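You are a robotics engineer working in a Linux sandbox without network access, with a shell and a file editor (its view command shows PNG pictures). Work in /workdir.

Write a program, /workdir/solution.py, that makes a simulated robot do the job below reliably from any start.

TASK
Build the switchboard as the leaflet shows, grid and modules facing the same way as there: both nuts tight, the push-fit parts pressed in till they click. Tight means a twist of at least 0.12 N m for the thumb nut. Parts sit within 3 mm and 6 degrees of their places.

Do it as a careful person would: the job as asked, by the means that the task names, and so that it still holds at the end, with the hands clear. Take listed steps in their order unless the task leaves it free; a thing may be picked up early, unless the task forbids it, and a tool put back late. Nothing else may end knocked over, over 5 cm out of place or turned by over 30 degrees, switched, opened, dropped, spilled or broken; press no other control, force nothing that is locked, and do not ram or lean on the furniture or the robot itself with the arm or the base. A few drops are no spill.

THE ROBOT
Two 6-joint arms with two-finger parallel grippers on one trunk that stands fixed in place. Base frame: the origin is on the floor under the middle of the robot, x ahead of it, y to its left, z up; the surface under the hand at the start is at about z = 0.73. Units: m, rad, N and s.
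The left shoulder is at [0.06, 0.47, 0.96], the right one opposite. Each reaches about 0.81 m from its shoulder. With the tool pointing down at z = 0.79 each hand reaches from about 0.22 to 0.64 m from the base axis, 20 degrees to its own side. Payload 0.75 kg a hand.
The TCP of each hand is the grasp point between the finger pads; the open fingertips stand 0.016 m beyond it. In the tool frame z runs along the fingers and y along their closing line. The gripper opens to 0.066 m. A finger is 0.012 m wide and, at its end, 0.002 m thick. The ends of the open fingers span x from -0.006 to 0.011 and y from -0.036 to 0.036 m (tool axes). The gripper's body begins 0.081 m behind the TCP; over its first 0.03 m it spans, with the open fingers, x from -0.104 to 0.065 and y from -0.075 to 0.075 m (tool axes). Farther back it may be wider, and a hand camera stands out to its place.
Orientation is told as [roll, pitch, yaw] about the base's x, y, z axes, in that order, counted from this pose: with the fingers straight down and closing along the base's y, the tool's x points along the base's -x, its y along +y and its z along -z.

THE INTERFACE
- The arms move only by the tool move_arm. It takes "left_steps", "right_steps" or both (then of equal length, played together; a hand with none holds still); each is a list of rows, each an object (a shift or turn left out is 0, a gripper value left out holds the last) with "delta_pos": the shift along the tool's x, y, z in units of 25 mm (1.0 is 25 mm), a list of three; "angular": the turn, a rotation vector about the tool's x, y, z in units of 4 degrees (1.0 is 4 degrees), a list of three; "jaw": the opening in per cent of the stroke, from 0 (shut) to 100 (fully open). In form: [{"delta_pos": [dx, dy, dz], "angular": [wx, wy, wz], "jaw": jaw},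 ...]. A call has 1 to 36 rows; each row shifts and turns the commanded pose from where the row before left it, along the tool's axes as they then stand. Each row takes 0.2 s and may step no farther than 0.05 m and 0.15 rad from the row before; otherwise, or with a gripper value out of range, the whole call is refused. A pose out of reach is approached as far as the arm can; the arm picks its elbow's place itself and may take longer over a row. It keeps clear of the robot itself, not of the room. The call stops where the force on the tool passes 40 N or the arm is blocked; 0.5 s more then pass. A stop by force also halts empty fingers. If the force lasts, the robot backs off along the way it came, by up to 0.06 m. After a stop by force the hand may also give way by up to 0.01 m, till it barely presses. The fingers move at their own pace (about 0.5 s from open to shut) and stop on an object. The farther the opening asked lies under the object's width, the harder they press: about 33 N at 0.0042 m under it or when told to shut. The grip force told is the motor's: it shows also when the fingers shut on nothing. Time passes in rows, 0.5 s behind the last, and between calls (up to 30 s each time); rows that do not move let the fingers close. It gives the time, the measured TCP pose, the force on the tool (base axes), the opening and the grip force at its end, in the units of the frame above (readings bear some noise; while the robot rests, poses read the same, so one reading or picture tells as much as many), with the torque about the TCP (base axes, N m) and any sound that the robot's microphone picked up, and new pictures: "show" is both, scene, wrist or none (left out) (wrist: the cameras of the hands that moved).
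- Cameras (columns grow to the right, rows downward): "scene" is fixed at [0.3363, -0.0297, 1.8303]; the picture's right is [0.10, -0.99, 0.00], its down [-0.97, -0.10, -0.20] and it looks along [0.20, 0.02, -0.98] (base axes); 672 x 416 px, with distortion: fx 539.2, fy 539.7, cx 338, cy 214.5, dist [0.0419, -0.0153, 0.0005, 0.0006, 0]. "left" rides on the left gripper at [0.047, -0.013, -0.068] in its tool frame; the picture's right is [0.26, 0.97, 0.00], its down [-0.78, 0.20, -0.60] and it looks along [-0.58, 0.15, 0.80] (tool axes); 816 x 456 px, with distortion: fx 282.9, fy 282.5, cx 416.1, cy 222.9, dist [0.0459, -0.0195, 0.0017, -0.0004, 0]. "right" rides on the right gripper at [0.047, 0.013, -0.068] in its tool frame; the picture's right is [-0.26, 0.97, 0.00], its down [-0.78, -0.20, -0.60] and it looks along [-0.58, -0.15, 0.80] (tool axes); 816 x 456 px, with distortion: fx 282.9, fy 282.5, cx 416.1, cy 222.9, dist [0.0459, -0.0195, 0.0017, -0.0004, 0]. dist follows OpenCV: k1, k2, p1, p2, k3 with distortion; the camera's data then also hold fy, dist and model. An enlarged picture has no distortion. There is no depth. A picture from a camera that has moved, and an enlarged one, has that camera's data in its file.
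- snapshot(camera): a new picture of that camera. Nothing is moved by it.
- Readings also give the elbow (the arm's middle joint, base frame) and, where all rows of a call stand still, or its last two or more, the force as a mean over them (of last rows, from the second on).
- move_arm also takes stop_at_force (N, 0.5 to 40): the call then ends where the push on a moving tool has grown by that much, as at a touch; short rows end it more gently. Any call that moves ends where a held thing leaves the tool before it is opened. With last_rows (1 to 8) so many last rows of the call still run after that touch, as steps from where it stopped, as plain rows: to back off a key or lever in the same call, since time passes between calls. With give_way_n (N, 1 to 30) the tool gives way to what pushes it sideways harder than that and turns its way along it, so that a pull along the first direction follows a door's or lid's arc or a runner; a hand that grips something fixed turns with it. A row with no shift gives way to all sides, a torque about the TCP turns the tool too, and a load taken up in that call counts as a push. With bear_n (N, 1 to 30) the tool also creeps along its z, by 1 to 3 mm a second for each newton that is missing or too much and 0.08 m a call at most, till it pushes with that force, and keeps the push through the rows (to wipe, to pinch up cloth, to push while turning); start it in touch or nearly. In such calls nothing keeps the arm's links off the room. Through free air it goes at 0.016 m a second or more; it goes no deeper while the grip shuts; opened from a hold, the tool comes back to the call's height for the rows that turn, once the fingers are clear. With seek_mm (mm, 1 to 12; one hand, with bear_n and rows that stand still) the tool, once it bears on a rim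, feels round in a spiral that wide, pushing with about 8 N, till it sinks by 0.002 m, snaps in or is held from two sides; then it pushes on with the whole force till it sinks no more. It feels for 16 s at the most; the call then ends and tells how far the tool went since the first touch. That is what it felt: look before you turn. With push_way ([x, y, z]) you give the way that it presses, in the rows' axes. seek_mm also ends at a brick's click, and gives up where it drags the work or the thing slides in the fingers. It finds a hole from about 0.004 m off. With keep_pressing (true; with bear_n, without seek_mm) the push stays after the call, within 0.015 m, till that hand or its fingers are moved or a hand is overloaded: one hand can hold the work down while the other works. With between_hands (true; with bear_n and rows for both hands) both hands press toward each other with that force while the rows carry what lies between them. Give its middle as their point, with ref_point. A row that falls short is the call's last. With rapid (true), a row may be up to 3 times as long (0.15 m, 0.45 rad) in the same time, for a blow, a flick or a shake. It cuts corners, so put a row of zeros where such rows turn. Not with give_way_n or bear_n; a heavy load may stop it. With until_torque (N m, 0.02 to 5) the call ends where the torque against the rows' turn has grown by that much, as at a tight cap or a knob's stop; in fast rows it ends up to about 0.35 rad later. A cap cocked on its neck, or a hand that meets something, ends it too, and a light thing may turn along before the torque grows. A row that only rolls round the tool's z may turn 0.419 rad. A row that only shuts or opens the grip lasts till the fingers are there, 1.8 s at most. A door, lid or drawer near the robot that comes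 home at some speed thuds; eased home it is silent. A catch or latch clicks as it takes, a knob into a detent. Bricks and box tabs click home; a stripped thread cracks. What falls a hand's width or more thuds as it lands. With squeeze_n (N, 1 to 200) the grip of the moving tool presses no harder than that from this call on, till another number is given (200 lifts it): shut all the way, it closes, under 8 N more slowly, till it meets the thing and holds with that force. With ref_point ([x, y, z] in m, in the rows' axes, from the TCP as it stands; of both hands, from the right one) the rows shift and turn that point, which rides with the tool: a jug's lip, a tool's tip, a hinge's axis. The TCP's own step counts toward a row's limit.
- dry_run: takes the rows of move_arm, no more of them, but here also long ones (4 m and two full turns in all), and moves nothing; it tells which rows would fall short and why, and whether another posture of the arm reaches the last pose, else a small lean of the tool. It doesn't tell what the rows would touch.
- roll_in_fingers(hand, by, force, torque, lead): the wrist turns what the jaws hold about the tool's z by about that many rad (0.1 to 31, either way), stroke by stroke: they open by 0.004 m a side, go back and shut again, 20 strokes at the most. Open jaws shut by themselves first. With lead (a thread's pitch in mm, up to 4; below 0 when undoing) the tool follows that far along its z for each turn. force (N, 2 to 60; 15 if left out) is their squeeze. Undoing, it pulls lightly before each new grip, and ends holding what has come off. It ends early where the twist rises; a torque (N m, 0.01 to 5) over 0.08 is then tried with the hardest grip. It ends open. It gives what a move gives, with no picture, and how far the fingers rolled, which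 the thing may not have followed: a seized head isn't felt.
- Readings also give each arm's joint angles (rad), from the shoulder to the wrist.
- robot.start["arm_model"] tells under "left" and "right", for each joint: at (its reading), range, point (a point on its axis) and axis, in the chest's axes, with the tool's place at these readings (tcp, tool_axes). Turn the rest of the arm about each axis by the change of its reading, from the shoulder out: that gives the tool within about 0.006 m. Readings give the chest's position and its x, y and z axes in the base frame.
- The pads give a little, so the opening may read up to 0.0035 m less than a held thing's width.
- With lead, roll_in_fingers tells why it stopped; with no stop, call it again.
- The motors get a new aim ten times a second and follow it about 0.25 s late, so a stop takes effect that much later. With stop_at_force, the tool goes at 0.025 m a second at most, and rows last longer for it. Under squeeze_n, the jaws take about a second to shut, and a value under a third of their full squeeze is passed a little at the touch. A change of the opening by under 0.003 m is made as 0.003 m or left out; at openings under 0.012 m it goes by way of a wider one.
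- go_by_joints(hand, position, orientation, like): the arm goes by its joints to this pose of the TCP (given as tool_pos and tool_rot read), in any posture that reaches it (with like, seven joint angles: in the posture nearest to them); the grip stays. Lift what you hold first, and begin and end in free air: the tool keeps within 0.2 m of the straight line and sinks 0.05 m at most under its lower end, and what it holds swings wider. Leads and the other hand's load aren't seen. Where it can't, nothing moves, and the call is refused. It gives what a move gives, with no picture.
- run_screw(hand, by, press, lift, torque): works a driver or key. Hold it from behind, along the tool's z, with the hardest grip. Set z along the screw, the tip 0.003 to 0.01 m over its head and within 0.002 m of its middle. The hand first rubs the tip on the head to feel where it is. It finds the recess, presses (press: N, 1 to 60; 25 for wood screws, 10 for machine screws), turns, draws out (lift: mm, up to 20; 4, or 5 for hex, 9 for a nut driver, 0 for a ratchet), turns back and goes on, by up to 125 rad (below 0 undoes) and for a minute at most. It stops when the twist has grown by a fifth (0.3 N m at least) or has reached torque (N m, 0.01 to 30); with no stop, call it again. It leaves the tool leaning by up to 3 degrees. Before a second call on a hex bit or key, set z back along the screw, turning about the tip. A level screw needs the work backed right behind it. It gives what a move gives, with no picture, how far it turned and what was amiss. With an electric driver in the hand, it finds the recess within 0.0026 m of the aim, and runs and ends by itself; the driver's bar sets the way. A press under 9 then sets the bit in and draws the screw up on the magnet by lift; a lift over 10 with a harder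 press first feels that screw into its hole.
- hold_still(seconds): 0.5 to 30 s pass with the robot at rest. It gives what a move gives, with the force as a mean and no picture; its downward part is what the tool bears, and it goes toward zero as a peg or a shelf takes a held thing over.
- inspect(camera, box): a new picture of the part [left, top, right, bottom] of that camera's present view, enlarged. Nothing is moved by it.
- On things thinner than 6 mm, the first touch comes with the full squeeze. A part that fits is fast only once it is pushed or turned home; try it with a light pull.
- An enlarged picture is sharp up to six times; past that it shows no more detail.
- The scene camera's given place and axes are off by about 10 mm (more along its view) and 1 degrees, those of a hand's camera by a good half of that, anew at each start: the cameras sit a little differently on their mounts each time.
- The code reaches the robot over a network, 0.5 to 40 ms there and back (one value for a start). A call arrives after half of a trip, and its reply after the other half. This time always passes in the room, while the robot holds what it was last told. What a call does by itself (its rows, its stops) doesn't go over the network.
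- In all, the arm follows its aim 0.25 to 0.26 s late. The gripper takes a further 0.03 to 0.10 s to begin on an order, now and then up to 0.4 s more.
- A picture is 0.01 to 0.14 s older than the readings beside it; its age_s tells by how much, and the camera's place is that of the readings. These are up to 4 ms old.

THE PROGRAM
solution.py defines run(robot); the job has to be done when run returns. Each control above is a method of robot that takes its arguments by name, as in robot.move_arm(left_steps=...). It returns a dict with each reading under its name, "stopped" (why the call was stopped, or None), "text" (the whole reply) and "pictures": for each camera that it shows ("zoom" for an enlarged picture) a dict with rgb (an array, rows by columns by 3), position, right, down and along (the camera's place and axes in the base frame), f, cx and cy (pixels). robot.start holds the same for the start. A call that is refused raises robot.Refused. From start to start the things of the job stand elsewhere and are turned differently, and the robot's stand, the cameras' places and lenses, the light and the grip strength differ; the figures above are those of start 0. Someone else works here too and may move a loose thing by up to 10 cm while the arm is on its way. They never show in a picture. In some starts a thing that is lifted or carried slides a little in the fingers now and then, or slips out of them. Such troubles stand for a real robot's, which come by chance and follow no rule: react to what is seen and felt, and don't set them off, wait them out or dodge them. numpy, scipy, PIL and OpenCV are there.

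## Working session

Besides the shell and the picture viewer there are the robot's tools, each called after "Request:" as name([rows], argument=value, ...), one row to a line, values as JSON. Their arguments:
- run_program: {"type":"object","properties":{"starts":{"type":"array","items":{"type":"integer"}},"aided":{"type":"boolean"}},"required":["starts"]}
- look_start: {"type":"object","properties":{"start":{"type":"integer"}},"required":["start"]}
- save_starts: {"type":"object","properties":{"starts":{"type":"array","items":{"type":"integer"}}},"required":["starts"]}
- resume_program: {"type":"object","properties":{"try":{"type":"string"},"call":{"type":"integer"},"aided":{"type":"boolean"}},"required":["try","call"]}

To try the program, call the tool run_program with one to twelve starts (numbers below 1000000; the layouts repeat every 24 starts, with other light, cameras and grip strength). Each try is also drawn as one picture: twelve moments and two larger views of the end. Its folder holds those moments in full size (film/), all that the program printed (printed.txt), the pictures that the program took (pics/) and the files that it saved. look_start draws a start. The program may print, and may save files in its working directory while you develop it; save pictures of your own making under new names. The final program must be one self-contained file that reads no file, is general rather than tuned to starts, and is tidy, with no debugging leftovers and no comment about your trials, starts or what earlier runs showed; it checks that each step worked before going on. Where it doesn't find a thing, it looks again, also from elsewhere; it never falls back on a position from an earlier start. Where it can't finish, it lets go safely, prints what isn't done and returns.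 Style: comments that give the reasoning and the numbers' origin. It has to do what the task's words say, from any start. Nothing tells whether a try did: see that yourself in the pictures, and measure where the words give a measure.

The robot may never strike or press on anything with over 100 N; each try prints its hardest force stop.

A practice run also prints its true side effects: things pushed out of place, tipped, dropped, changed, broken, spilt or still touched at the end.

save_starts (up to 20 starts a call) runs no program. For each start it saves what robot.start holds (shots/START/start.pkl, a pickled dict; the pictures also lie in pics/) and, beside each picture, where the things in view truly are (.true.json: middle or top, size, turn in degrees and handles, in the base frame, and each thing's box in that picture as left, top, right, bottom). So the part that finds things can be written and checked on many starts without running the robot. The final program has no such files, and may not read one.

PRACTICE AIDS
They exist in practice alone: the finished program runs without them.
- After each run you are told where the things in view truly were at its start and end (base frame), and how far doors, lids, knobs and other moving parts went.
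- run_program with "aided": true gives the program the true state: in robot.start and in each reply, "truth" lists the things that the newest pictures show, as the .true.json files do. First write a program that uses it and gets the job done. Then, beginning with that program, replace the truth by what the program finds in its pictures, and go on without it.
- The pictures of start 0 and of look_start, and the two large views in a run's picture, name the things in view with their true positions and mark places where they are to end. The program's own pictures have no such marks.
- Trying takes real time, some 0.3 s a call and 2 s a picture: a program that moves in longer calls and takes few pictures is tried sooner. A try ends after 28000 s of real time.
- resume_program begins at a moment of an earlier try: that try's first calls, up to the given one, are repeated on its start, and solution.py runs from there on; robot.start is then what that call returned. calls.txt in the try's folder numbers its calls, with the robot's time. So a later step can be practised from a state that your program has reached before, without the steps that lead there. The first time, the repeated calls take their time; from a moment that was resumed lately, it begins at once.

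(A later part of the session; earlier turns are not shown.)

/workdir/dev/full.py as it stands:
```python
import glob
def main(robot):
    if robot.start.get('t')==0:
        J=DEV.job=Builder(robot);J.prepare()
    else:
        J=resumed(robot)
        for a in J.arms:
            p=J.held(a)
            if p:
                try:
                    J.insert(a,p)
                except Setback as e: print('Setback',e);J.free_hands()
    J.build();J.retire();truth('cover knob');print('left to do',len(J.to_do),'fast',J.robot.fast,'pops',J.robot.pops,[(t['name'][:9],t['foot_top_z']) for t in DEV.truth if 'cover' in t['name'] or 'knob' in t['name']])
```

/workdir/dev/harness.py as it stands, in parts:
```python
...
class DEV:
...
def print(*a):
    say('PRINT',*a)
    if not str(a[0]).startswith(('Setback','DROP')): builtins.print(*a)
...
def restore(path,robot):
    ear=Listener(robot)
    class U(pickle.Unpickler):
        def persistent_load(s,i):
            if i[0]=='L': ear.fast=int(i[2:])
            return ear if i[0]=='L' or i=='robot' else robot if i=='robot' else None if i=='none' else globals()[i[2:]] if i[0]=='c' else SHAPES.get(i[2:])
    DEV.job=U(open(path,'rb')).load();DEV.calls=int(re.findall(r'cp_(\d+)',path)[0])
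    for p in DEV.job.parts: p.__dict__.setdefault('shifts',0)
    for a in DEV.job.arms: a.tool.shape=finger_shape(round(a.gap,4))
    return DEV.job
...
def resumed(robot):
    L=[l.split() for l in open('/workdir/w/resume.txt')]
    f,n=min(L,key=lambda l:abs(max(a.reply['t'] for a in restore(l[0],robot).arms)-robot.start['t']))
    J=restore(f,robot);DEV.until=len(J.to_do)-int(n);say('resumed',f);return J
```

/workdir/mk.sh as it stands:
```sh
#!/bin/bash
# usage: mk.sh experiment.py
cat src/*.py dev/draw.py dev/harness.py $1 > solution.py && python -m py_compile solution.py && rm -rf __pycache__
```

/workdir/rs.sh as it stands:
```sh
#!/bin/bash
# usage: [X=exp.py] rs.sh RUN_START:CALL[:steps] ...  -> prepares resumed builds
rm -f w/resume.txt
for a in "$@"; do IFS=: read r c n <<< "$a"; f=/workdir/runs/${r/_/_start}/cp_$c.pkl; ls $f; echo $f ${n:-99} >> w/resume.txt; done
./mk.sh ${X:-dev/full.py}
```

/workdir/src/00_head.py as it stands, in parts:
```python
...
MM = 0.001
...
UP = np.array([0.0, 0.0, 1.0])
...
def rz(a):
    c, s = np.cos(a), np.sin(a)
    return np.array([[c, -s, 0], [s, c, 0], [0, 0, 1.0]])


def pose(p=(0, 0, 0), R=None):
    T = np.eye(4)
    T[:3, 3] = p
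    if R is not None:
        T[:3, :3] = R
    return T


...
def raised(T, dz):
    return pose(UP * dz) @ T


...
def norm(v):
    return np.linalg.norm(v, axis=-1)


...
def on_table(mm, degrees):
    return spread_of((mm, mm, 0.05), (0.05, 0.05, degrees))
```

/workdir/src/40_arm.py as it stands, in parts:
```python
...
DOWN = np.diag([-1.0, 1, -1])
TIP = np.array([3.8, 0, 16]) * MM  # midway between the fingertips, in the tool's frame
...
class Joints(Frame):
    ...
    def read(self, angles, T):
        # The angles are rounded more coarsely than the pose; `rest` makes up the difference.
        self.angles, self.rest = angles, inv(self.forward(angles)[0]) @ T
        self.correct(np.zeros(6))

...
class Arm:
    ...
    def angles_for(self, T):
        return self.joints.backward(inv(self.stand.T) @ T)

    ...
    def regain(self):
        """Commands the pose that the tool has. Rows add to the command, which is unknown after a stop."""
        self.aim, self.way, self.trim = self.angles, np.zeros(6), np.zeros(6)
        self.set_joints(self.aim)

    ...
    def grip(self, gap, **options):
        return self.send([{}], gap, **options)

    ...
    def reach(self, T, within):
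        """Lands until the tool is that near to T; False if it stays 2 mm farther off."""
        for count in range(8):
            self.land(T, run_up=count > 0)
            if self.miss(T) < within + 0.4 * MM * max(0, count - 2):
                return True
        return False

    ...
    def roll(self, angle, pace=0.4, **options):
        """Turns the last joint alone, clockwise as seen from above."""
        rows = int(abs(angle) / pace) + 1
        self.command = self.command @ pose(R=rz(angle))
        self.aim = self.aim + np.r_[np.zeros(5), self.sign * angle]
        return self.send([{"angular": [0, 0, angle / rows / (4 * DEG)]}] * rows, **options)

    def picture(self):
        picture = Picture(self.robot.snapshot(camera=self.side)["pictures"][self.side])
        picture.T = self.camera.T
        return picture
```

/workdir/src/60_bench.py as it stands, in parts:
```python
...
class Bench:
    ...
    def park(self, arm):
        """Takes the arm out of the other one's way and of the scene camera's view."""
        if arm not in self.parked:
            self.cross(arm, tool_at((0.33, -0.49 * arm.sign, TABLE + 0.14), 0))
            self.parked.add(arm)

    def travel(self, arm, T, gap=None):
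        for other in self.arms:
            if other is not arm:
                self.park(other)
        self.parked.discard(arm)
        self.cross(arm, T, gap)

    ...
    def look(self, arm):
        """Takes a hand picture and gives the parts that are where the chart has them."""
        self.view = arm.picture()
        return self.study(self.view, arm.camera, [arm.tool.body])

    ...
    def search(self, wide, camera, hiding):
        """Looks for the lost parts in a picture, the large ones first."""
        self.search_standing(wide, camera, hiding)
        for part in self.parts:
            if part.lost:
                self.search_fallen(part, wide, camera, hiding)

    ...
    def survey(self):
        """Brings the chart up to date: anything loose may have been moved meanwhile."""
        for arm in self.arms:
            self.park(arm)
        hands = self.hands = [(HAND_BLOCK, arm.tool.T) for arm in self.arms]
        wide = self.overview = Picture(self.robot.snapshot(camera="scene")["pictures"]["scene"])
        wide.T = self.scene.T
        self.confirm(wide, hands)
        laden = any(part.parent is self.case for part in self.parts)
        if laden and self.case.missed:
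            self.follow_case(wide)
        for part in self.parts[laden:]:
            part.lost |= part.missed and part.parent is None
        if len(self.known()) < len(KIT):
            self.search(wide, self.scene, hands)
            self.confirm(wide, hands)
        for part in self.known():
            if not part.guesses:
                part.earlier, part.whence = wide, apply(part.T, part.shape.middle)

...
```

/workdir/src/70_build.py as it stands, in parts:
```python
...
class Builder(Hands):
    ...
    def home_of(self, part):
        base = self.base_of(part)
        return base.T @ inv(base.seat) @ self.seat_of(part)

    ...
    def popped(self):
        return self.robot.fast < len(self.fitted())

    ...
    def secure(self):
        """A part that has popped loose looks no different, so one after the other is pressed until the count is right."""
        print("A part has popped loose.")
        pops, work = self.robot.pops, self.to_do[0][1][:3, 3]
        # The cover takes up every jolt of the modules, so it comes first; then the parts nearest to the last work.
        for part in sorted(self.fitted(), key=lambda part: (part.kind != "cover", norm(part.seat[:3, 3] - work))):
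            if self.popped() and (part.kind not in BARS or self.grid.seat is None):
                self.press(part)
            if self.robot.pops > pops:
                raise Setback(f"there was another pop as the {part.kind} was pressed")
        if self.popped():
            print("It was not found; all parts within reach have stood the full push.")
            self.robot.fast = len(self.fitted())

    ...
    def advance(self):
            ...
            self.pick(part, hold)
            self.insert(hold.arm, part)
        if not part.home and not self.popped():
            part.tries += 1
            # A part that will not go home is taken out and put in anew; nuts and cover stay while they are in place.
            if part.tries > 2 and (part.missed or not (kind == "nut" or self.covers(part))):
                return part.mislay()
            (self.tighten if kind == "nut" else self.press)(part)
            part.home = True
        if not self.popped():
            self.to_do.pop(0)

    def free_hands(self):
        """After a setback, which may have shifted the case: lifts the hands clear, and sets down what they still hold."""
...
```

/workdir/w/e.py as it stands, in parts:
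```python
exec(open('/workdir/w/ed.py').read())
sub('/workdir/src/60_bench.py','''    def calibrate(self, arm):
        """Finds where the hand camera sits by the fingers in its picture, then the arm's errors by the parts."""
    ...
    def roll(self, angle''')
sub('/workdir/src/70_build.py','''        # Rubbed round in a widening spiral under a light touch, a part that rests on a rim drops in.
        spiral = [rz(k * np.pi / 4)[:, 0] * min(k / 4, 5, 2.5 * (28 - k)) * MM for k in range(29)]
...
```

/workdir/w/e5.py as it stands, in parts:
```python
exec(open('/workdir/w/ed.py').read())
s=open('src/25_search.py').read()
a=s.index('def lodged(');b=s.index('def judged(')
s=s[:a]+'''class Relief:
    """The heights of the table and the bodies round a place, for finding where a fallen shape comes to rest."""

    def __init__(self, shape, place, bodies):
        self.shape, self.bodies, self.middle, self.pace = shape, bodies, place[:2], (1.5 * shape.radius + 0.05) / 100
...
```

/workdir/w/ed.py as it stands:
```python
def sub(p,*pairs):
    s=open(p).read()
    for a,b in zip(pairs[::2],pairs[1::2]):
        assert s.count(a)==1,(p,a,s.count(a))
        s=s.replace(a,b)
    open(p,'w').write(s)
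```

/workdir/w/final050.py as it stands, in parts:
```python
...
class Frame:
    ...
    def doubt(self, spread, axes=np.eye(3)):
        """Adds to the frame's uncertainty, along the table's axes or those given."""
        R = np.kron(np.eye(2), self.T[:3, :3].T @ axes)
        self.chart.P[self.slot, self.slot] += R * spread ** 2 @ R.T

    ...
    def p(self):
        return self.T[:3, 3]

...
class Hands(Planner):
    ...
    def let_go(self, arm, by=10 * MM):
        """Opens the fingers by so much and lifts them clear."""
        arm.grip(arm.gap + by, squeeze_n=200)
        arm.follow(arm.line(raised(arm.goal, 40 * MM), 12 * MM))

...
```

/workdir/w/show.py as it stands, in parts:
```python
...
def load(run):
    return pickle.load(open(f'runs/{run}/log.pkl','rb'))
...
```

Request:
resume_program(try="059_start102", call=1388, aided=true)

```text
start 102: the program ran to its end; ended at 2170 s after 483 calls; force stops 0; side effects: none; picture: runs/060_start102/film.png
truly, at the start (base frame, m): switchboard case middle [0.628, -0.015, 0.755], turned -85.0 degrees; module grid middle [0.72, 0.224, 0.737], turned -88.0 degrees; red terminal bar middle [0.486, 0.022, 0.738], turned -118.0 degrees; black terminal bar middle [0.45, -0.08, 0.738], turned -96.0 degrees; thumb nut middle [0.411, -0.014, 0.735], turned -85.0 degrees; thumb nut middle [0.396, -0.139, 0.735], turned -93.0 degrees; pilot module middle [0.549, -0.287, 0.746], turned -72.0 degrees; switch module middle [0.482, 0.209, 0.747], turned -89.0 degrees; switch module middle [0.569, 0.264, 0.747], turned -64.0 degrees; fan regulator middle [0.581, -0.196, 0.749], turned -89.0 degrees; fuse module middle [0.566, -0.338, 0.746], turned -109.0 degrees; switch module middle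 [0.578, 0.205, 0.747], turned -87.0 degrees; outlet module middle [0.399, 0.266, 0.745], turned -116.0 degrees; outlet module middle [0.455, 0.142, 0.745], turned -101.0 degrees; switch module middle [0.539, 0.158, 0.747], turned -84.0 degrees; regulator knob middle [0.446, -0.214, 0.737], turned -85.0 degrees
truly, at the end (base frame, m): switchboard case middle [0.347, 0.0, 0.755], turned -88.0 degrees; module grid middle [0.347, 0.0, 0.773], turned -88.0 degrees; pilot module middle [0.381, 0.064, 0.774], turned -88.0 degrees; switch module middle [0.381, 0.038, 0.775], turned -88.0 degrees; switch module middle [0.382, 0.012, 0.775], turned -89.0 degrees; fan regulator middle [0.383, -0.024, 0.777], turned -88.0 degrees; fuse module middle [0.384, -0.061, 0.775], turned -88.0 degrees; switch module middle [0.314, -0.063, 0.775], turned -89.0 degrees; outlet module middle [0.313, -0.025, 0.773], turned -88.0 degrees; outlet module middle [0.312, 0.024, 0.773], turned -88.0 degrees; switch module middle [0.311, 0.062, 0.775], turned -88.0 degrees; regulator knob middle [0.383, -0.024, 0.795], turned -51.0 degrees; cover plate middle [0.347, 0.0, 0.777], turned -88.0 degrees
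after 300 s fast 13 pops 0 [('regul', 0.802), ('cover', 0.788)]
end fast 13 pops 0 [('regul', 0.802), ('cover', 0.788)]
```

```bash
cd /workdir && grep -E "heard|## press" runs/060_start102/out.txt | cut -c1-110; grep -E " 1 tip" runs/060_start102/out.txt | sed 's/.* F //; s/Tz.*//' | tr -d '[]' | awk '{if($3>30)n++} END{print n" pushes over 30 N"}'
```

```text
  94 1710.6 ## press cover@(346,0)
 117 1735.1 ## press knob@(383,-23)
 146 1763.1 ## press cover@(346,0)
 170 1787.7 ## press knob@(383,-23)
 198 1815.3 ## press cover@(346,0)
 226 1843.2 ## press knob@(383,-23)
 255 1871.4 ## press cover@(346,0)
 284 1900.2 ## press knob@(383,-23)
 313 1928.6 ## press cover@(346,0)
 339 1954.6 ## press knob@(383,-23)
 374 1988.0 ## press cover@(346,0)
 403 2016.6 ## press knob@(383,-23)
 432 2044.9 ## press cover@(346,0)
 461 2073.9 ## press knob@(383,-23)
 499 2110.0 ## press cover@(346,0)
 531 2141.1 ## press knob@(383,-23)
30 pushes over 30 N
```

```bash
cd /workdir && python - <<'EOF'
exec(open('/workdir/w/ed.py').read())
sub('src/60_bench.py',
'''    def travel(self, arm, T, gap=None):''','''    def stand_back(self):
        for arm in self.arms:
            self.park(arm)

    def travel(self, arm, T, gap=None):''',
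'''        for arm in self.arms:
            self.park(arm)
        hands = self.hands''','''        self.stand_back()
        hands = self.hands''')
sub('src/70_build.py',
'''        # The cover takes up every jolt of the modules, so it comes first; then the parts nearest to the last work.
''','''        # The cover, which spans all the modules, comes first; then the parts nearest to the last work.
''',
'''            if self.robot.pops > pops:
''','''            if self.popped() and self.robot.pops > pops:
''',
'''            part.home = True
        if not self.popped():
''','''            part.home = True
        # The step counts only if everything still holds with the hands clear.
        self.stand_back()
        if part.home and not self.popped():
''',
'''            for arm in self.arms:
                self.park(arm)
        except (Setback''','''            self.stand_back()
        except (Setback''')
sub('dev/harness.py',"""p.__dict__.setdefault('shifts',0)""","""[p.__dict__.setdefault(k,v) for k,v in dict(shifts=0,home=p.seat is not None and p.kind!='case',earlier=None,whence=None,laid=0*UP,guesses=[],sought=False).items()]""")
EOF
grep "=====.*cover" runs/042_start67/out.txt
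python - <<'EOF'
import pickle,glob,re
for f in sorted(glob.glob('/workdir/runs/04[246]_*/out.txt')):
    s=open(f).read()
    if 'left to do 0' not in s or 'resumed' in s: continue
    c0=int(re.search(r'(\d+) +[\d.]+ ===== advance 5 ',s).group(1))
    L=pickle.load(open(f.replace('out.txt','log.pkl'),'rb'))
    out={}
    for e in L:
        tr=e.get('truth') or []
        case=[t for t in tr if 'case' in t['name']]
        if e['call']>=c0-3 and case:
            for t in tr:
                if 'nut' in t['name']: out.setdefault(t['centre'][1]>case[0]['centre'][1],[]).append((t['yaw']-case[0]['yaw'])%360)
    print(f.split('/')[-2],[(v[0],v[-1]) for v in out.values()],end='; ')
EOF
cat > w/nutprobe.py <<'EOF'
def main(robot):
    J=resumed(robot)
    for nut in [p for p in J.parts if p.kind=='nut']:
        arm = min(J.arms, key=lambda a: norm(nut.p - a.stand.p))
        def astride(wrist, inward=0.0):
            T = pose(J.home_of(nut)[:3, 3] + UP * (3.5 * MM + TIP[2]), DOWN)
            return T @ pose(R=rz(wrist - arm.sign * arm.angles_for(T)[5])) @ pose((-inward, 0, 0))
        w=min(np.arange(-2,2,.05),key=lambda w:abs(astride(w)[:3,1]@J.case.T[:3,0]))
        J.travel(arm, raised(astride(w), 25 * MM), 24 * MM);J.look(arm)
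        arm.reach(astride(w,2.5*MM),0.8*MM);arm.regain()
        free=[]
        for k in range(4): arm.roll(0.015);free.append(arm.torque[2])
        arm.grip(0,squeeze_n=200);out=[]
        for k in range(12):
            if k: arm.roll(0.015)
            arm.picture()
            y=[t['yaw'] for t in DEV.truth if 'nut' in t['name'] and norm(t['centre']-nut.p)<.03]
            out.append((float(arm.torque[2]),*y))
            if arm.torque[2]>0.24: break
        print(arm.side,'free',np.array(free),out)
        J.let_go(arm,8*MM)
EOF
```

```text
1234 1233.1 ===== advance 14 cover
1251 1253.8 ===== advance 14 cover
1281 1298.3 ===== advance 14 cover
042_start64 [(324.0, 324.0), (6.0, 6.0)]; 042_start65 [(57.0, 56.0), (39.0, 39.0)]; 042_start66 [(20.0, 20.0), (41.0, 41.0)]; 042_start67 [(337.0, 337.0), (333.0, 332.0)]; 042_start68 [(286.0, 286.0), (315.0, 315.0)]; 042_start69 [(29.0, 29.0), (36.0, 36.0)]; 044_start109 [(358.0, 359.0), (351.0, 351.0)]; 044_start110 [(56.0, 57.0), (97.0, 97.0)]; 044_start113 [(352.0, 352.0), (5.0, 5.0)]; 046_start113 [(85.0, 85.0), (69.0, 70.0)]; 046_start118 [(324.0, 324.0), (4.0, 4.0)]; 046_start119 [(331.0, 331.0), (322.0, 322.0)]; 046_start121 [(288.0, 288.0), (6.0, 7.0)]; 046_start122 [(274.0, 274.0), (34.0, 35.0)]; 046_start123 [(56.0, 56.0), (4.0, 4.0)]; 046_start124 [(340.0, 340.0), (48.0, 48.0)]; 046_start125 [(63.0, 63.0), (51.0, 52.0)]; 
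```

```bash
cd /workdir && X=w/nutprobe.py ./rs.sh 042_67:1234
```

```text
/workdir/runs/042_start67/cp_1234.pkl
```

Request:
resume_program(try="056_start67", call=1234, aided=true)

```text
start 67: the program ran to its end; ended at 1285 s after 66 calls; force stops 0; side effects: none; picture: runs/061_start67/film.png
truly, at the start (base frame, m): switchboard case middle [0.605, -0.004, 0.755], turned -99.0 degrees; module grid middle [0.689, 0.252, 0.737], turned -87.0 degrees; red terminal bar middle [0.443, 0.052, 0.738], turned -87.0 degrees; black terminal bar middle [0.457, -0.036, 0.738], turned -88.0 degrees; thumb nut middle [0.424, -0.11, 0.735], turned -105.0 degrees; thumb nut middle [0.486, -0.111, 0.735], turned -83.0 degrees; pilot module middle [0.587, -0.288, 0.746], turned -105.0 degrees; switch module middle [0.472, 0.264, 0.747], turned -114.0 degrees; switch module middle [0.483, 0.216, 0.747], turned -94.0 degrees; fan regulator middle [0.58, -0.183, 0.749], turned -70.0 degrees; fuse module middle [0.499, -0.333, 0.746], turned -74.0 degrees; switch module middle [0.498, 0.146, 0.747], turned -65.0 degrees; outlet module middle [0.389, 0.215, 0.745], turned -81.0 degrees; outlet module middle [0.391, 0.136, 0.745], turned -112.0 degrees; switch module middle [0.573, 0.14, 0.747], turned -95.0 degrees; regulator knob middle [0.401, -0.238, 0.737], turned -123.0 degrees
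truly, at the end (base frame, m): switchboard case middle [0.35, -0.002, 0.755], turned -90.0 degrees; module grid middle [0.35, -0.001, 0.773], turned -90.0 degrees; thumb nut middle [0.35, 0.084, 0.775], turned -115.0 degrees; thumb nut middle [0.349, -0.088, 0.775], turned -124.0 degrees; pilot module middle [0.386, 0.061, 0.774], turned -90.0 degrees; switch module middle [0.316, 0.062, 0.775], turned -90.0 degrees; switch module middle [0.386, 0.035, 0.775], turned -90.0 degrees; fan regulator middle [0.385, -0.027, 0.777], turned -90.0 degrees; fuse module middle [0.385, -0.064, 0.775], turned -90.0 degrees; switch module middle [0.386, 0.01, 0.775], turned -91.0 degrees; outlet module middle [0.315, -0.025, 0.773], turned -91.0 degrees; outlet module middle [0.316, 0.024, 0.773], turned -90.0 degrees; switch module middle [0.315, -0.063, 0.775], turned -91.0 degrees; regulator knob middle [0.401, -0.238, 0.737], turned -123.0 degrees; cover plate middle [0.705, -0.255, 0.741], turned -90.0 degrees
right free [ 0.   -0.02  0.04  0.01] [(-0.05, -118.0), (0.06, -118.0), (0.06, -118.0), (0.12, -118.0), (0.1, -119.0), (0.14, -119.0), (0.08, -120.0), (0.15, -121.0), (0.14, -121.0), (0.15, -122.0), (0.12, -123.0), (0.19, -124.0)]
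left free [-0.02  0.01  0.    0.02] [(0.03, -113.0), (0.19, -113.0), (0.23, -114.0), (0.23, -114.0), (0.25, -115.0)]
```

```bash
cd /workdir && cat > w/tw.py <<'EOF'
import pickle,glob,re,sys
for f in sys.argv[1:]:
    lines=open(f'/workdir/runs/{f}/out.txt').read().split('\n')
    L=pickle.load(open(f'/workdir/runs/{f}/log.pkl','rb'))
    yaws={e['call']:[(t['centre'][1],t['yaw']) for t in e.get('truth') or [] if 'nut' in t['name'] and t['centre'][2]>0.76] for e in L if 'pic' in e}
    idx=[i for i,l in enumerate(lines) if '## tighten' in l]
    for i in idx:
        j=next(k for k in range(i,len(lines)) if '## survey' in lines[k] or '## free' in lines[k] or 'real' in lines[k]); out=[]
        for l in lines[i:j]:
            m=re.search(r'^ *(\d+) .* ([lr]) +(\d+) tip.* F \[(.*?)\] Tz (\S+) gap (\S+)',l)
            if m and float(m[6])<20: F=[float(v) for v in m[4].split()];out.append(('S' if int(m[3])>1 else '')+'%d(%d,%d|%.1f)'%(float(m[5])*100,F[0],F[1],float(m[6])));h=m[2]
            if ' look ' in l: out.append('Y%s'%[y for p,y in yaws.get(int(l.split()[0]),[])])
        k=max([n for n,o in enumerate(out) if o[0]=='S'],default=0)
        print(f,h,' '.join(out[k:]))
EOF
python w/tw.py 042_start67 042_start66 046_start125 046_start124
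cat > w/nutprobe.py <<'EOF'
def main(robot):
    J=resumed(robot)
    for nut in [p for p in J.parts if p.kind=='nut']:
        arm = min(J.arms, key=lambda a: norm(nut.p - a.stand.p))
        def astride(wrist, inward=0.0):
            T = pose(J.home_of(nut)[:3, 3] + UP * (3.5 * MM + TIP[2]), DOWN)
            return T @ pose(R=rz(wrist - arm.sign * arm.angles_for(T)[5])) @ pose((-inward, 0, 0))
        def yaw():
            arm.picture()
            return [int(t['yaw']) for t in DEV.truth if 'nut' in t['name'] and norm(t['centre']-nut.p)<.03 or 'case' in t['name']][::-1]
        J.travel(arm, raised(astride(-1), 25 * MM), 30 * MM);J.look(arm)
        for w,step,n in (-1,0.015,14),(0,0.015,14),(1,0.05,16),(-0.5,0.015,14):
            arm.reach(astride(w,2.5*MM),0.8*MM);arm.regain()
            arm.grip(0,squeeze_n=200);out=[]
            for k in range(n):
                if k: arm.roll(step)
                y=yaw()
                out.append('%d@%d'%(round(arm.torque[2]*100),y[0]))
                if arm.gap<13*MM: break
            g=arm.gap
            arm.grip(30*MM);J.case.doubt(on_table(1.5,1));J.look(arm)
            print(arm.side,w,' '.join(out),'gap',g,'then',yaw())
        J.let_go(arm,0)
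EOF
grep "===== advance [345] " runs/042_start67/out.txt
```

```text
042_start67 r S0(0,-1|14.0) Y[-115.0] 2(-1,-1|14.8) 19(-1,0|14.8) 21(-1,-1|14.8) 18(0,0|14.8) Y[-119.0]
042_start67 l S3(0,0|14.2) Y[-107.0, -118.0] 1(0,-1|14.2) 2(0,-1|14.0) 7(0,0|14.0) 17(0,1|14.0) 18(0,1|14.0) 20(0,0|14.0) 25(1,0|14.0) Y[-114.0, -118.0]
042_start66 r S3(0,0|14.1) Y[-45.0] -1(0,1|14.1) 7(-1,0|13.9) 10(0,-1|13.9) 19(0,0|13.9) 26(0,1|13.9) 24(-3,-1|13.9) Y[-50.0]
042_start66 l S-1(0,0|14.3) Y[-64.0, -50.0] -3(0,0|13.9) 8(0,0|13.9) 19(0,0|13.9) 18(-2,0|13.9) 20(-2,1|13.9) Y[-71.0, -50.0]
046_start125 r S-5(-1,0|14.0) Y[-25.0] 0(0,-1|14.0) 8(-2,-2|14.0) 8(-2,-2|14.0) 6(-1,-2|14.0) 14(-1,-2|14.0) 20(-2,-2|14.0) 27(-1,-2|14.0) Y[-38.0]
046_start125 l S2(-3,1|14.0) Y[-15.0, -38.0] Y[-15.0, -38.0] 0(0,0|14.0) 11(0,0|14.0) 14(-1,3|14.0) 18(0,2|14.0) 18(-1,1|14.0) 23(-1,2|14.0) Y[-26.0, -38.0]
046_start124 r S1(0,1|14.2) Y[-33.0] 5(2,0|13.9) 16(1,1|13.9) 15(-1,0|13.9) 21(0,-1|14.0) 20(-1,0|14.0) 26(-1,-2|14.0) Y[-43.0]
046_start124 l S0(-1,1|14.2) Y[-99.0, -40.0] 0(0,1|13.9) 9(-2,2|13.9) 17(-1,3|14.0) 17(-2,4|14.0) 27(-3,3|14.0) Y[-108.0, -40.0]
 516  485.3 ===== advance 3 nut
 665  665.5 ===== advance 4 nut
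 822  850.4 ===== advance 5 outlet
```

```bash
cd /workdir && X=w/nutprobe.py ./rs.sh 042_67:822
```

```text
/workdir/runs/042_start67/cp_822.pkl
```

Request:
resume_program(try="061_start67", call=822, aided=true)

```text
start 67: the program ran to its end; ended at 1031 s after 328 calls; force stops 0; side effects: none; picture: runs/062_start67/film.png
truly, at the start (base frame, m): switchboard case middle [0.605, -0.004, 0.755], turned -99.0 degrees; module grid middle [0.689, 0.252, 0.737], turned -87.0 degrees; red terminal bar middle [0.443, 0.052, 0.738], turned -87.0 degrees; black terminal bar middle [0.457, -0.036, 0.738], turned -88.0 degrees; thumb nut middle [0.424, -0.11, 0.735], turned -105.0 degrees; thumb nut middle [0.486, -0.111, 0.735], turned -83.0 degrees; pilot module middle [0.587, -0.288, 0.746], turned -105.0 degrees; switch module middle [0.472, 0.264, 0.747], turned -114.0 degrees; switch module middle [0.483, 0.216, 0.747], turned -94.0 degrees; fan regulator middle [0.58, -0.183, 0.749], turned -70.0 degrees; fuse module middle [0.499, -0.333, 0.746], turned -74.0 degrees; switch module middle [0.498, 0.146, 0.747], turned -65.0 degrees; outlet module middle [0.389, 0.215, 0.745], turned -81.0 degrees; outlet module middle [0.391, 0.136, 0.745], turned -112.0 degrees; switch module middle [0.573, 0.14, 0.747], turned -95.0 degrees; regulator knob middle [0.401, -0.238, 0.737], turned -123.0 degrees
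truly, at the end (base frame, m): switchboard case middle [0.352, 0.0, 0.755], turned -92.0 degrees; module grid middle [0.353, 0.001, 0.773], turned -92.0 degrees; red terminal bar middle [0.38, -0.001, 0.748], turned -92.0 degrees; black terminal bar middle [0.324, 0.001, 0.748], turned -92.0 degrees; thumb nut middle [0.355, 0.086, 0.775], turned -123.0 degrees; thumb nut middle [0.35, -0.086, 0.775], turned -137.0 degrees; pilot module middle [0.587, -0.288, 0.746], turned -105.0 degrees; switch module middle [0.427, 0.304, 0.747], turned -60.0 degrees; switch module middle [0.327, 0.282, 0.747], turned -31.0 degrees; fan regulator middle [0.58, -0.183, 0.749], turned -70.0 degrees; fuse module middle [0.499, -0.333, 0.746], turned -74.0 degrees; switch module middle [0.446, 0.384, 0.747], turned -1.0 degrees; outlet module middle [0.389, 0.215, 0.745], turned -81.0 degrees; outlet module middle [0.288, 0.182, 0.745], turned -60.0 degrees; switch module middle [0.565, 0.424, 0.747], turned -59.0 degrees; regulator knob middle [0.401, -0.238, 0.737], turned -123.0 degrees
right -1 3@-118 7@-118 11@-119 10@-120 18@-121 11@-121 13@-122 12@-123 16@-124 18@-124 17@-125 16@-125 16@-126 16@-126 gap 0.0149 then [-126, -90]
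right 0 -2@-126 12@-126 12@-126 15@-126 12@-126 16@-126 14@-127 10@-127 11@-127 12@-127 12@-127 11@-127 3@-127 8@-127 gap 0.0146 then [-127, -90]
right 1 0@-127 7@-127 0@-127 8@-127 14@-127 20@-128 24@-130 26@-131 34@-133 29@-135 31@-135 23@-135 23@-136 23@-136 23@-136 19@-136 gap 0.0149 then [-136, -90]
right -0.5 -2@-136 8@-136 12@-136 5@-136 9@-136 5@-136 1@-136 2@-136 2@-136 4@-136 2@-136 2@-136 4@-136 3@-136 gap 0.014 then [-136, -90]
left -1 0@-114 -1@-114 -3@-114 2@-114 2@-114 10@-114 4@-114 6@-114 11@-114 16@-114 20@-114 20@-114 22@-114 24@-115 gap 0.014 then [-115, -90]
left 0 8@-115 20@-115 27@-115 27@-116 24@-117 29@-117 26@-118 24@-118 32@-118 22@-119 26@-119 24@-119 24@-119 24@-119 gap 0.0146 then [-119, -91]
left 1 5@-119 21@-120 21@-120 16@-120 13@-120 16@-120 6@-120 7@-120 8@-120 4@-120 5@-120 11@-120 20@-120 25@-121 29@-121 25@-122 gap 0.0142 then [-122, -92]
left -0.5 5@-122 22@-122 22@-122 24@-122 19@-122 25@-122 16@-123 13@-123 16@-123 20@-123 15@-123 14@-123 13@-123 16@-123 gap 0.0149 then [-123, -92]
```

```bash
cd /workdir && cat runs/062_start67/printed.txt; grep heard runs/062_start67/out.txt
```

```text
right -1 3@-118 7@-118 11@-119 10@-120 18@-121 11@-121 13@-122 12@-123 16@-124 18@-124 17@-125 16@-125 16@-126 16@-126 gap 0.0149 then [-126, -90]
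right 0 -2@-126 12@-126 12@-126 15@-126 12@-126 16@-126 14@-127 10@-127 11@-127 12@-127 12@-127 11@-127 3@-127 8@-127 gap 0.0146 then [-127, -90]
right 1 0@-127 7@-127 0@-127 8@-127 14@-127 20@-128 24@-130 26@-131 34@-133 29@-135 31@-135 23@-135 23@-136 23@-136 23@-136 19@-136 gap 0.0149 then [-136, -90]
right -0.5 -2@-136 8@-136 12@-136 5@-136 9@-136 5@-136 1@-136 2@-136 2@-136 4@-136 2@-136 2@-136 4@-136 3@-136 gap 0.014 then [-136, -90]
left -1 0@-114 -1@-114 -3@-114 2@-114 2@-114 10@-114 4@-114 6@-114 11@-114 16@-114 20@-114 20@-114 22@-114 24@-115 gap 0.014 then [-115, -90]
left 0 8@-115 20@-115 27@-115 27@-116 24@-117 29@-117 26@-118 24@-118 32@-118 22@-119 26@-119 24@-119 24@-119 24@-119 gap 0.0146 then [-119, -91]
left 1 5@-119 21@-120 21@-120 16@-120 13@-120 16@-120 6@-120 7@-120 8@-120 4@-120 5@-120 11@-120 20@-120 25@-121 29@-121 25@-122 gap 0.0142 then [-122, -92]
left -0.5 5@-122 22@-122 22@-122 24@-122 19@-122 25@-122 16@-123 13@-123 16@-123 20@-123 15@-123 14@-123 13@-123 16@-123 gap 0.0149 then [-123, -92]
```

```bash
cd /workdir && awk '$1>=632 && $1<=662' runs/042_start67/out.txt | grep -E "tip|REL|until|heard" | sed 's/dq .*//; s/trim.*//; s/  */ /g' | cut -c1-230; echo; grep " r  1 tip" runs/062_start67/out.txt | sed 's/way.*//; s/  */ /g' | cut -c1-170 | head -8;  awk '$1>=650 && $1<=662' runs/042_start67/out.txt | grep -o "dq \[[^]]*\]"
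```

```text
 633 633.6 r 1 tip [354.2 -85.6 43.2] err [-0.3 0.6 -0.2 -0.1 -0. -0.2] F [-1.4 0.7 -1.5] Tz -0.03 gap 14.2 
 634 641.9 move_arm {'until_torque': 0.06} | stopped in row 28 (right hand): the torque grew by the amount asked; the commanded pose is now the measured one | stopped in row 28 (right hand): the torque grew by the amount asked; th
 635 642.6 r 28 tip [350.9 -84.3 43.2] err [-0.3 -0.1 -0. -0.1 0.1 0.1] F [-0.7 -1.2 0. ] Tz 0.0 gap 14.0 
 636 643.5 r 1 tip [351.3 -84.6 43.2] err [ 0.1 -0.4 0. -0.1 -0. 0.2] F [ 0.1 -0.8 -0.4] Tz 0.04 gap 30.1 
 637 643.5 REL nut [ 0.3 -0.5 -0.2 -1.5 -0.2 -0. ]
 639 645.9 land r tip [349.1 -88.4 41.8] miss [-1.4 -1.2 -1.4 -0.3 0.2 -0.2] F [ 3.2 2.5 -1.2] 
 642 648.4 land r tip [351.3 -85.8 44.8] miss [ 0.8 1.4 1.6 0.5 -0.2 0.1] F [1.6 1. 1.1] 
 645 651.0 land r tip [351. -86.6 43.9] miss [ 0.5 0.6 0.7 0.2 -0.3 0.2] F [-0.1 0.5 1.2] 
 648 653.6 land r tip [350.4 -86.2 43. ] miss [-0.1 1. -0.3 0.1 -0. 0.1] F [ 0.1 -0.6 1.5] 
 650 655.3 r 1 tip [350.1 -87. 43. ] err [-0.2 -0.8 0. -0.2 0.2 -0. ] F [-1.4 -1.1 0.2] Tz 0.02 gap 14.8 
 651 656.1 r 1 tip [350.3 -86.9 43. ] err [-0.2 -0.8 0.1 -0.2 0. 1.1] F [-1. -0.6 0. ] Tz 0.19 gap 14.8 
 652 656.8 r 1 tip [350.5 -86.8 43. ] err [-0.2 -0.8 0.1 -0.1 0. 1.2] F [-1.2 -1.2 -0.2] Tz 0.21 gap 14.8 
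 653 657.5 r 1 tip [350.5 -86.6 43. ] err [-0.3 -0.7 0.1 -0.1 0.1 1.3] F [-0.2 -0.3 0.8] Tz 0.18 gap 14.8 
 654 658.5 r 1 tip [350.6 -86.5 43. ] err [-0.3 -0.6 0. -0.1 0. 0.3] F [ 0.3 -0.3 -1.1] Tz 0.04 gap 29.9 
 655 658.5 REL nut [ 0.4 -0.4 -0.2 -1.5 -0.2 -0.1]
 656 659.4 r 1 tip [350.6 -86.5 43. ] err [-0.3 -0.6 0. -0.1 0. 0.3] F [ 0. -0.6 -0.5] Tz 0.0 gap 29.9 
 657 661.0 r 5 tip [350.8 -85.1 82.6] err [-0.1 0.8 -0.4 0.2 -0.1 0.2] F [-0.9 0.2 -1.1] Tz 0.0 gap 29.9 
 658 665.5 r 20 tip [ 330.9 -489. 138.6] err [ 0.9 1. -1.4 -0.2 0.1 -0.1] F [3.8 0.5 0. ] Tz 0.0 gap 29.9 

 831 862.6 r 1 tip [352.3 -90.8 42.8] err [ 0.5 -0.2 -0. 0. -0.1 -0. ] F [0.5 0.6 1.4] Tz 0.03 gap 14.8 dq [-1 -1 1 -1 -2 0] 
 833 863.4 r 1 tip [352.3 -90.8 42.8] err [ 0.5 -0.2 -0. -0. 0. 0.9] F [1.1 0.9 0.6] Tz 0.07 gap 14.8 dq [ -1 0 -1 0 0 -16] 
 835 864.2 r 1 tip [352.2 -90.8 42.8] err [ 0.5 -0.2 -0. -0. -0. 0.9] F [1.2 0. 1. ] Tz 0.11 gap 14.8 dq [ -1 0 0 -1 0 -16] 
 837 865.0 r 1 tip [352.2 -90.8 42.8] err [ 0.6 -0.1 -0. 0.1 -0.1 1.1] F [0.3 0.1 1.2] Tz 0.1 gap 14.9 dq [ -1 -1 2 1 -3 -21] 
 839 865.8 r 1 tip [352.2 -90.8 42.8] err [ 0.6 -0.2 -0. -0. -0.2 0.7] F [ 0.4 0.2 -0.4] Tz 0.18 gap 14.9 dq [ 0 -1 1 -3 -2 -12] 
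 841 866.5 r 1 tip [351.7 -91. 42.8] err [ 0.1 -0.3 -0. -0.1 -0. 0.8] F [-0.2 -1.5 -0.9] Tz 0.11 gap 14.9 dq [ 0 0 1 -1 0 -13] 
 843 867.3 r 1 tip [351.7 -91. 42.8] err [ 0.2 -0.3 -0. -0.1 0. 1. ] F [1.3 1.3 0.6] Tz 0.13 gap 14.9 dq [ -1 0 -1 0 2 -17] 
 845 868.1 r 1 tip [351.7 -91. 42.8] err [ 0.3 -0.3 -0. 0. 0. 1.2] F [ 0.3 -0.6 0.6] Tz 0.12 gap 14.9 dq [ -1 0 1 1 -1 -23] 
dq [-1  0 -1  1  4 -1]
dq [  0   0   0  -2   3 -18]
dq [  0  -1   2  -1   1 -20]
dq [  0   0   0   0   3 -22]
dq [ 0 -1  1 -1  2 -4]
dq [ 0  0  1 -1  2 -4]
dq [ 0  0  2  2 -6 -5]
dq [ 6  7 -2 -4 -3 11]
```

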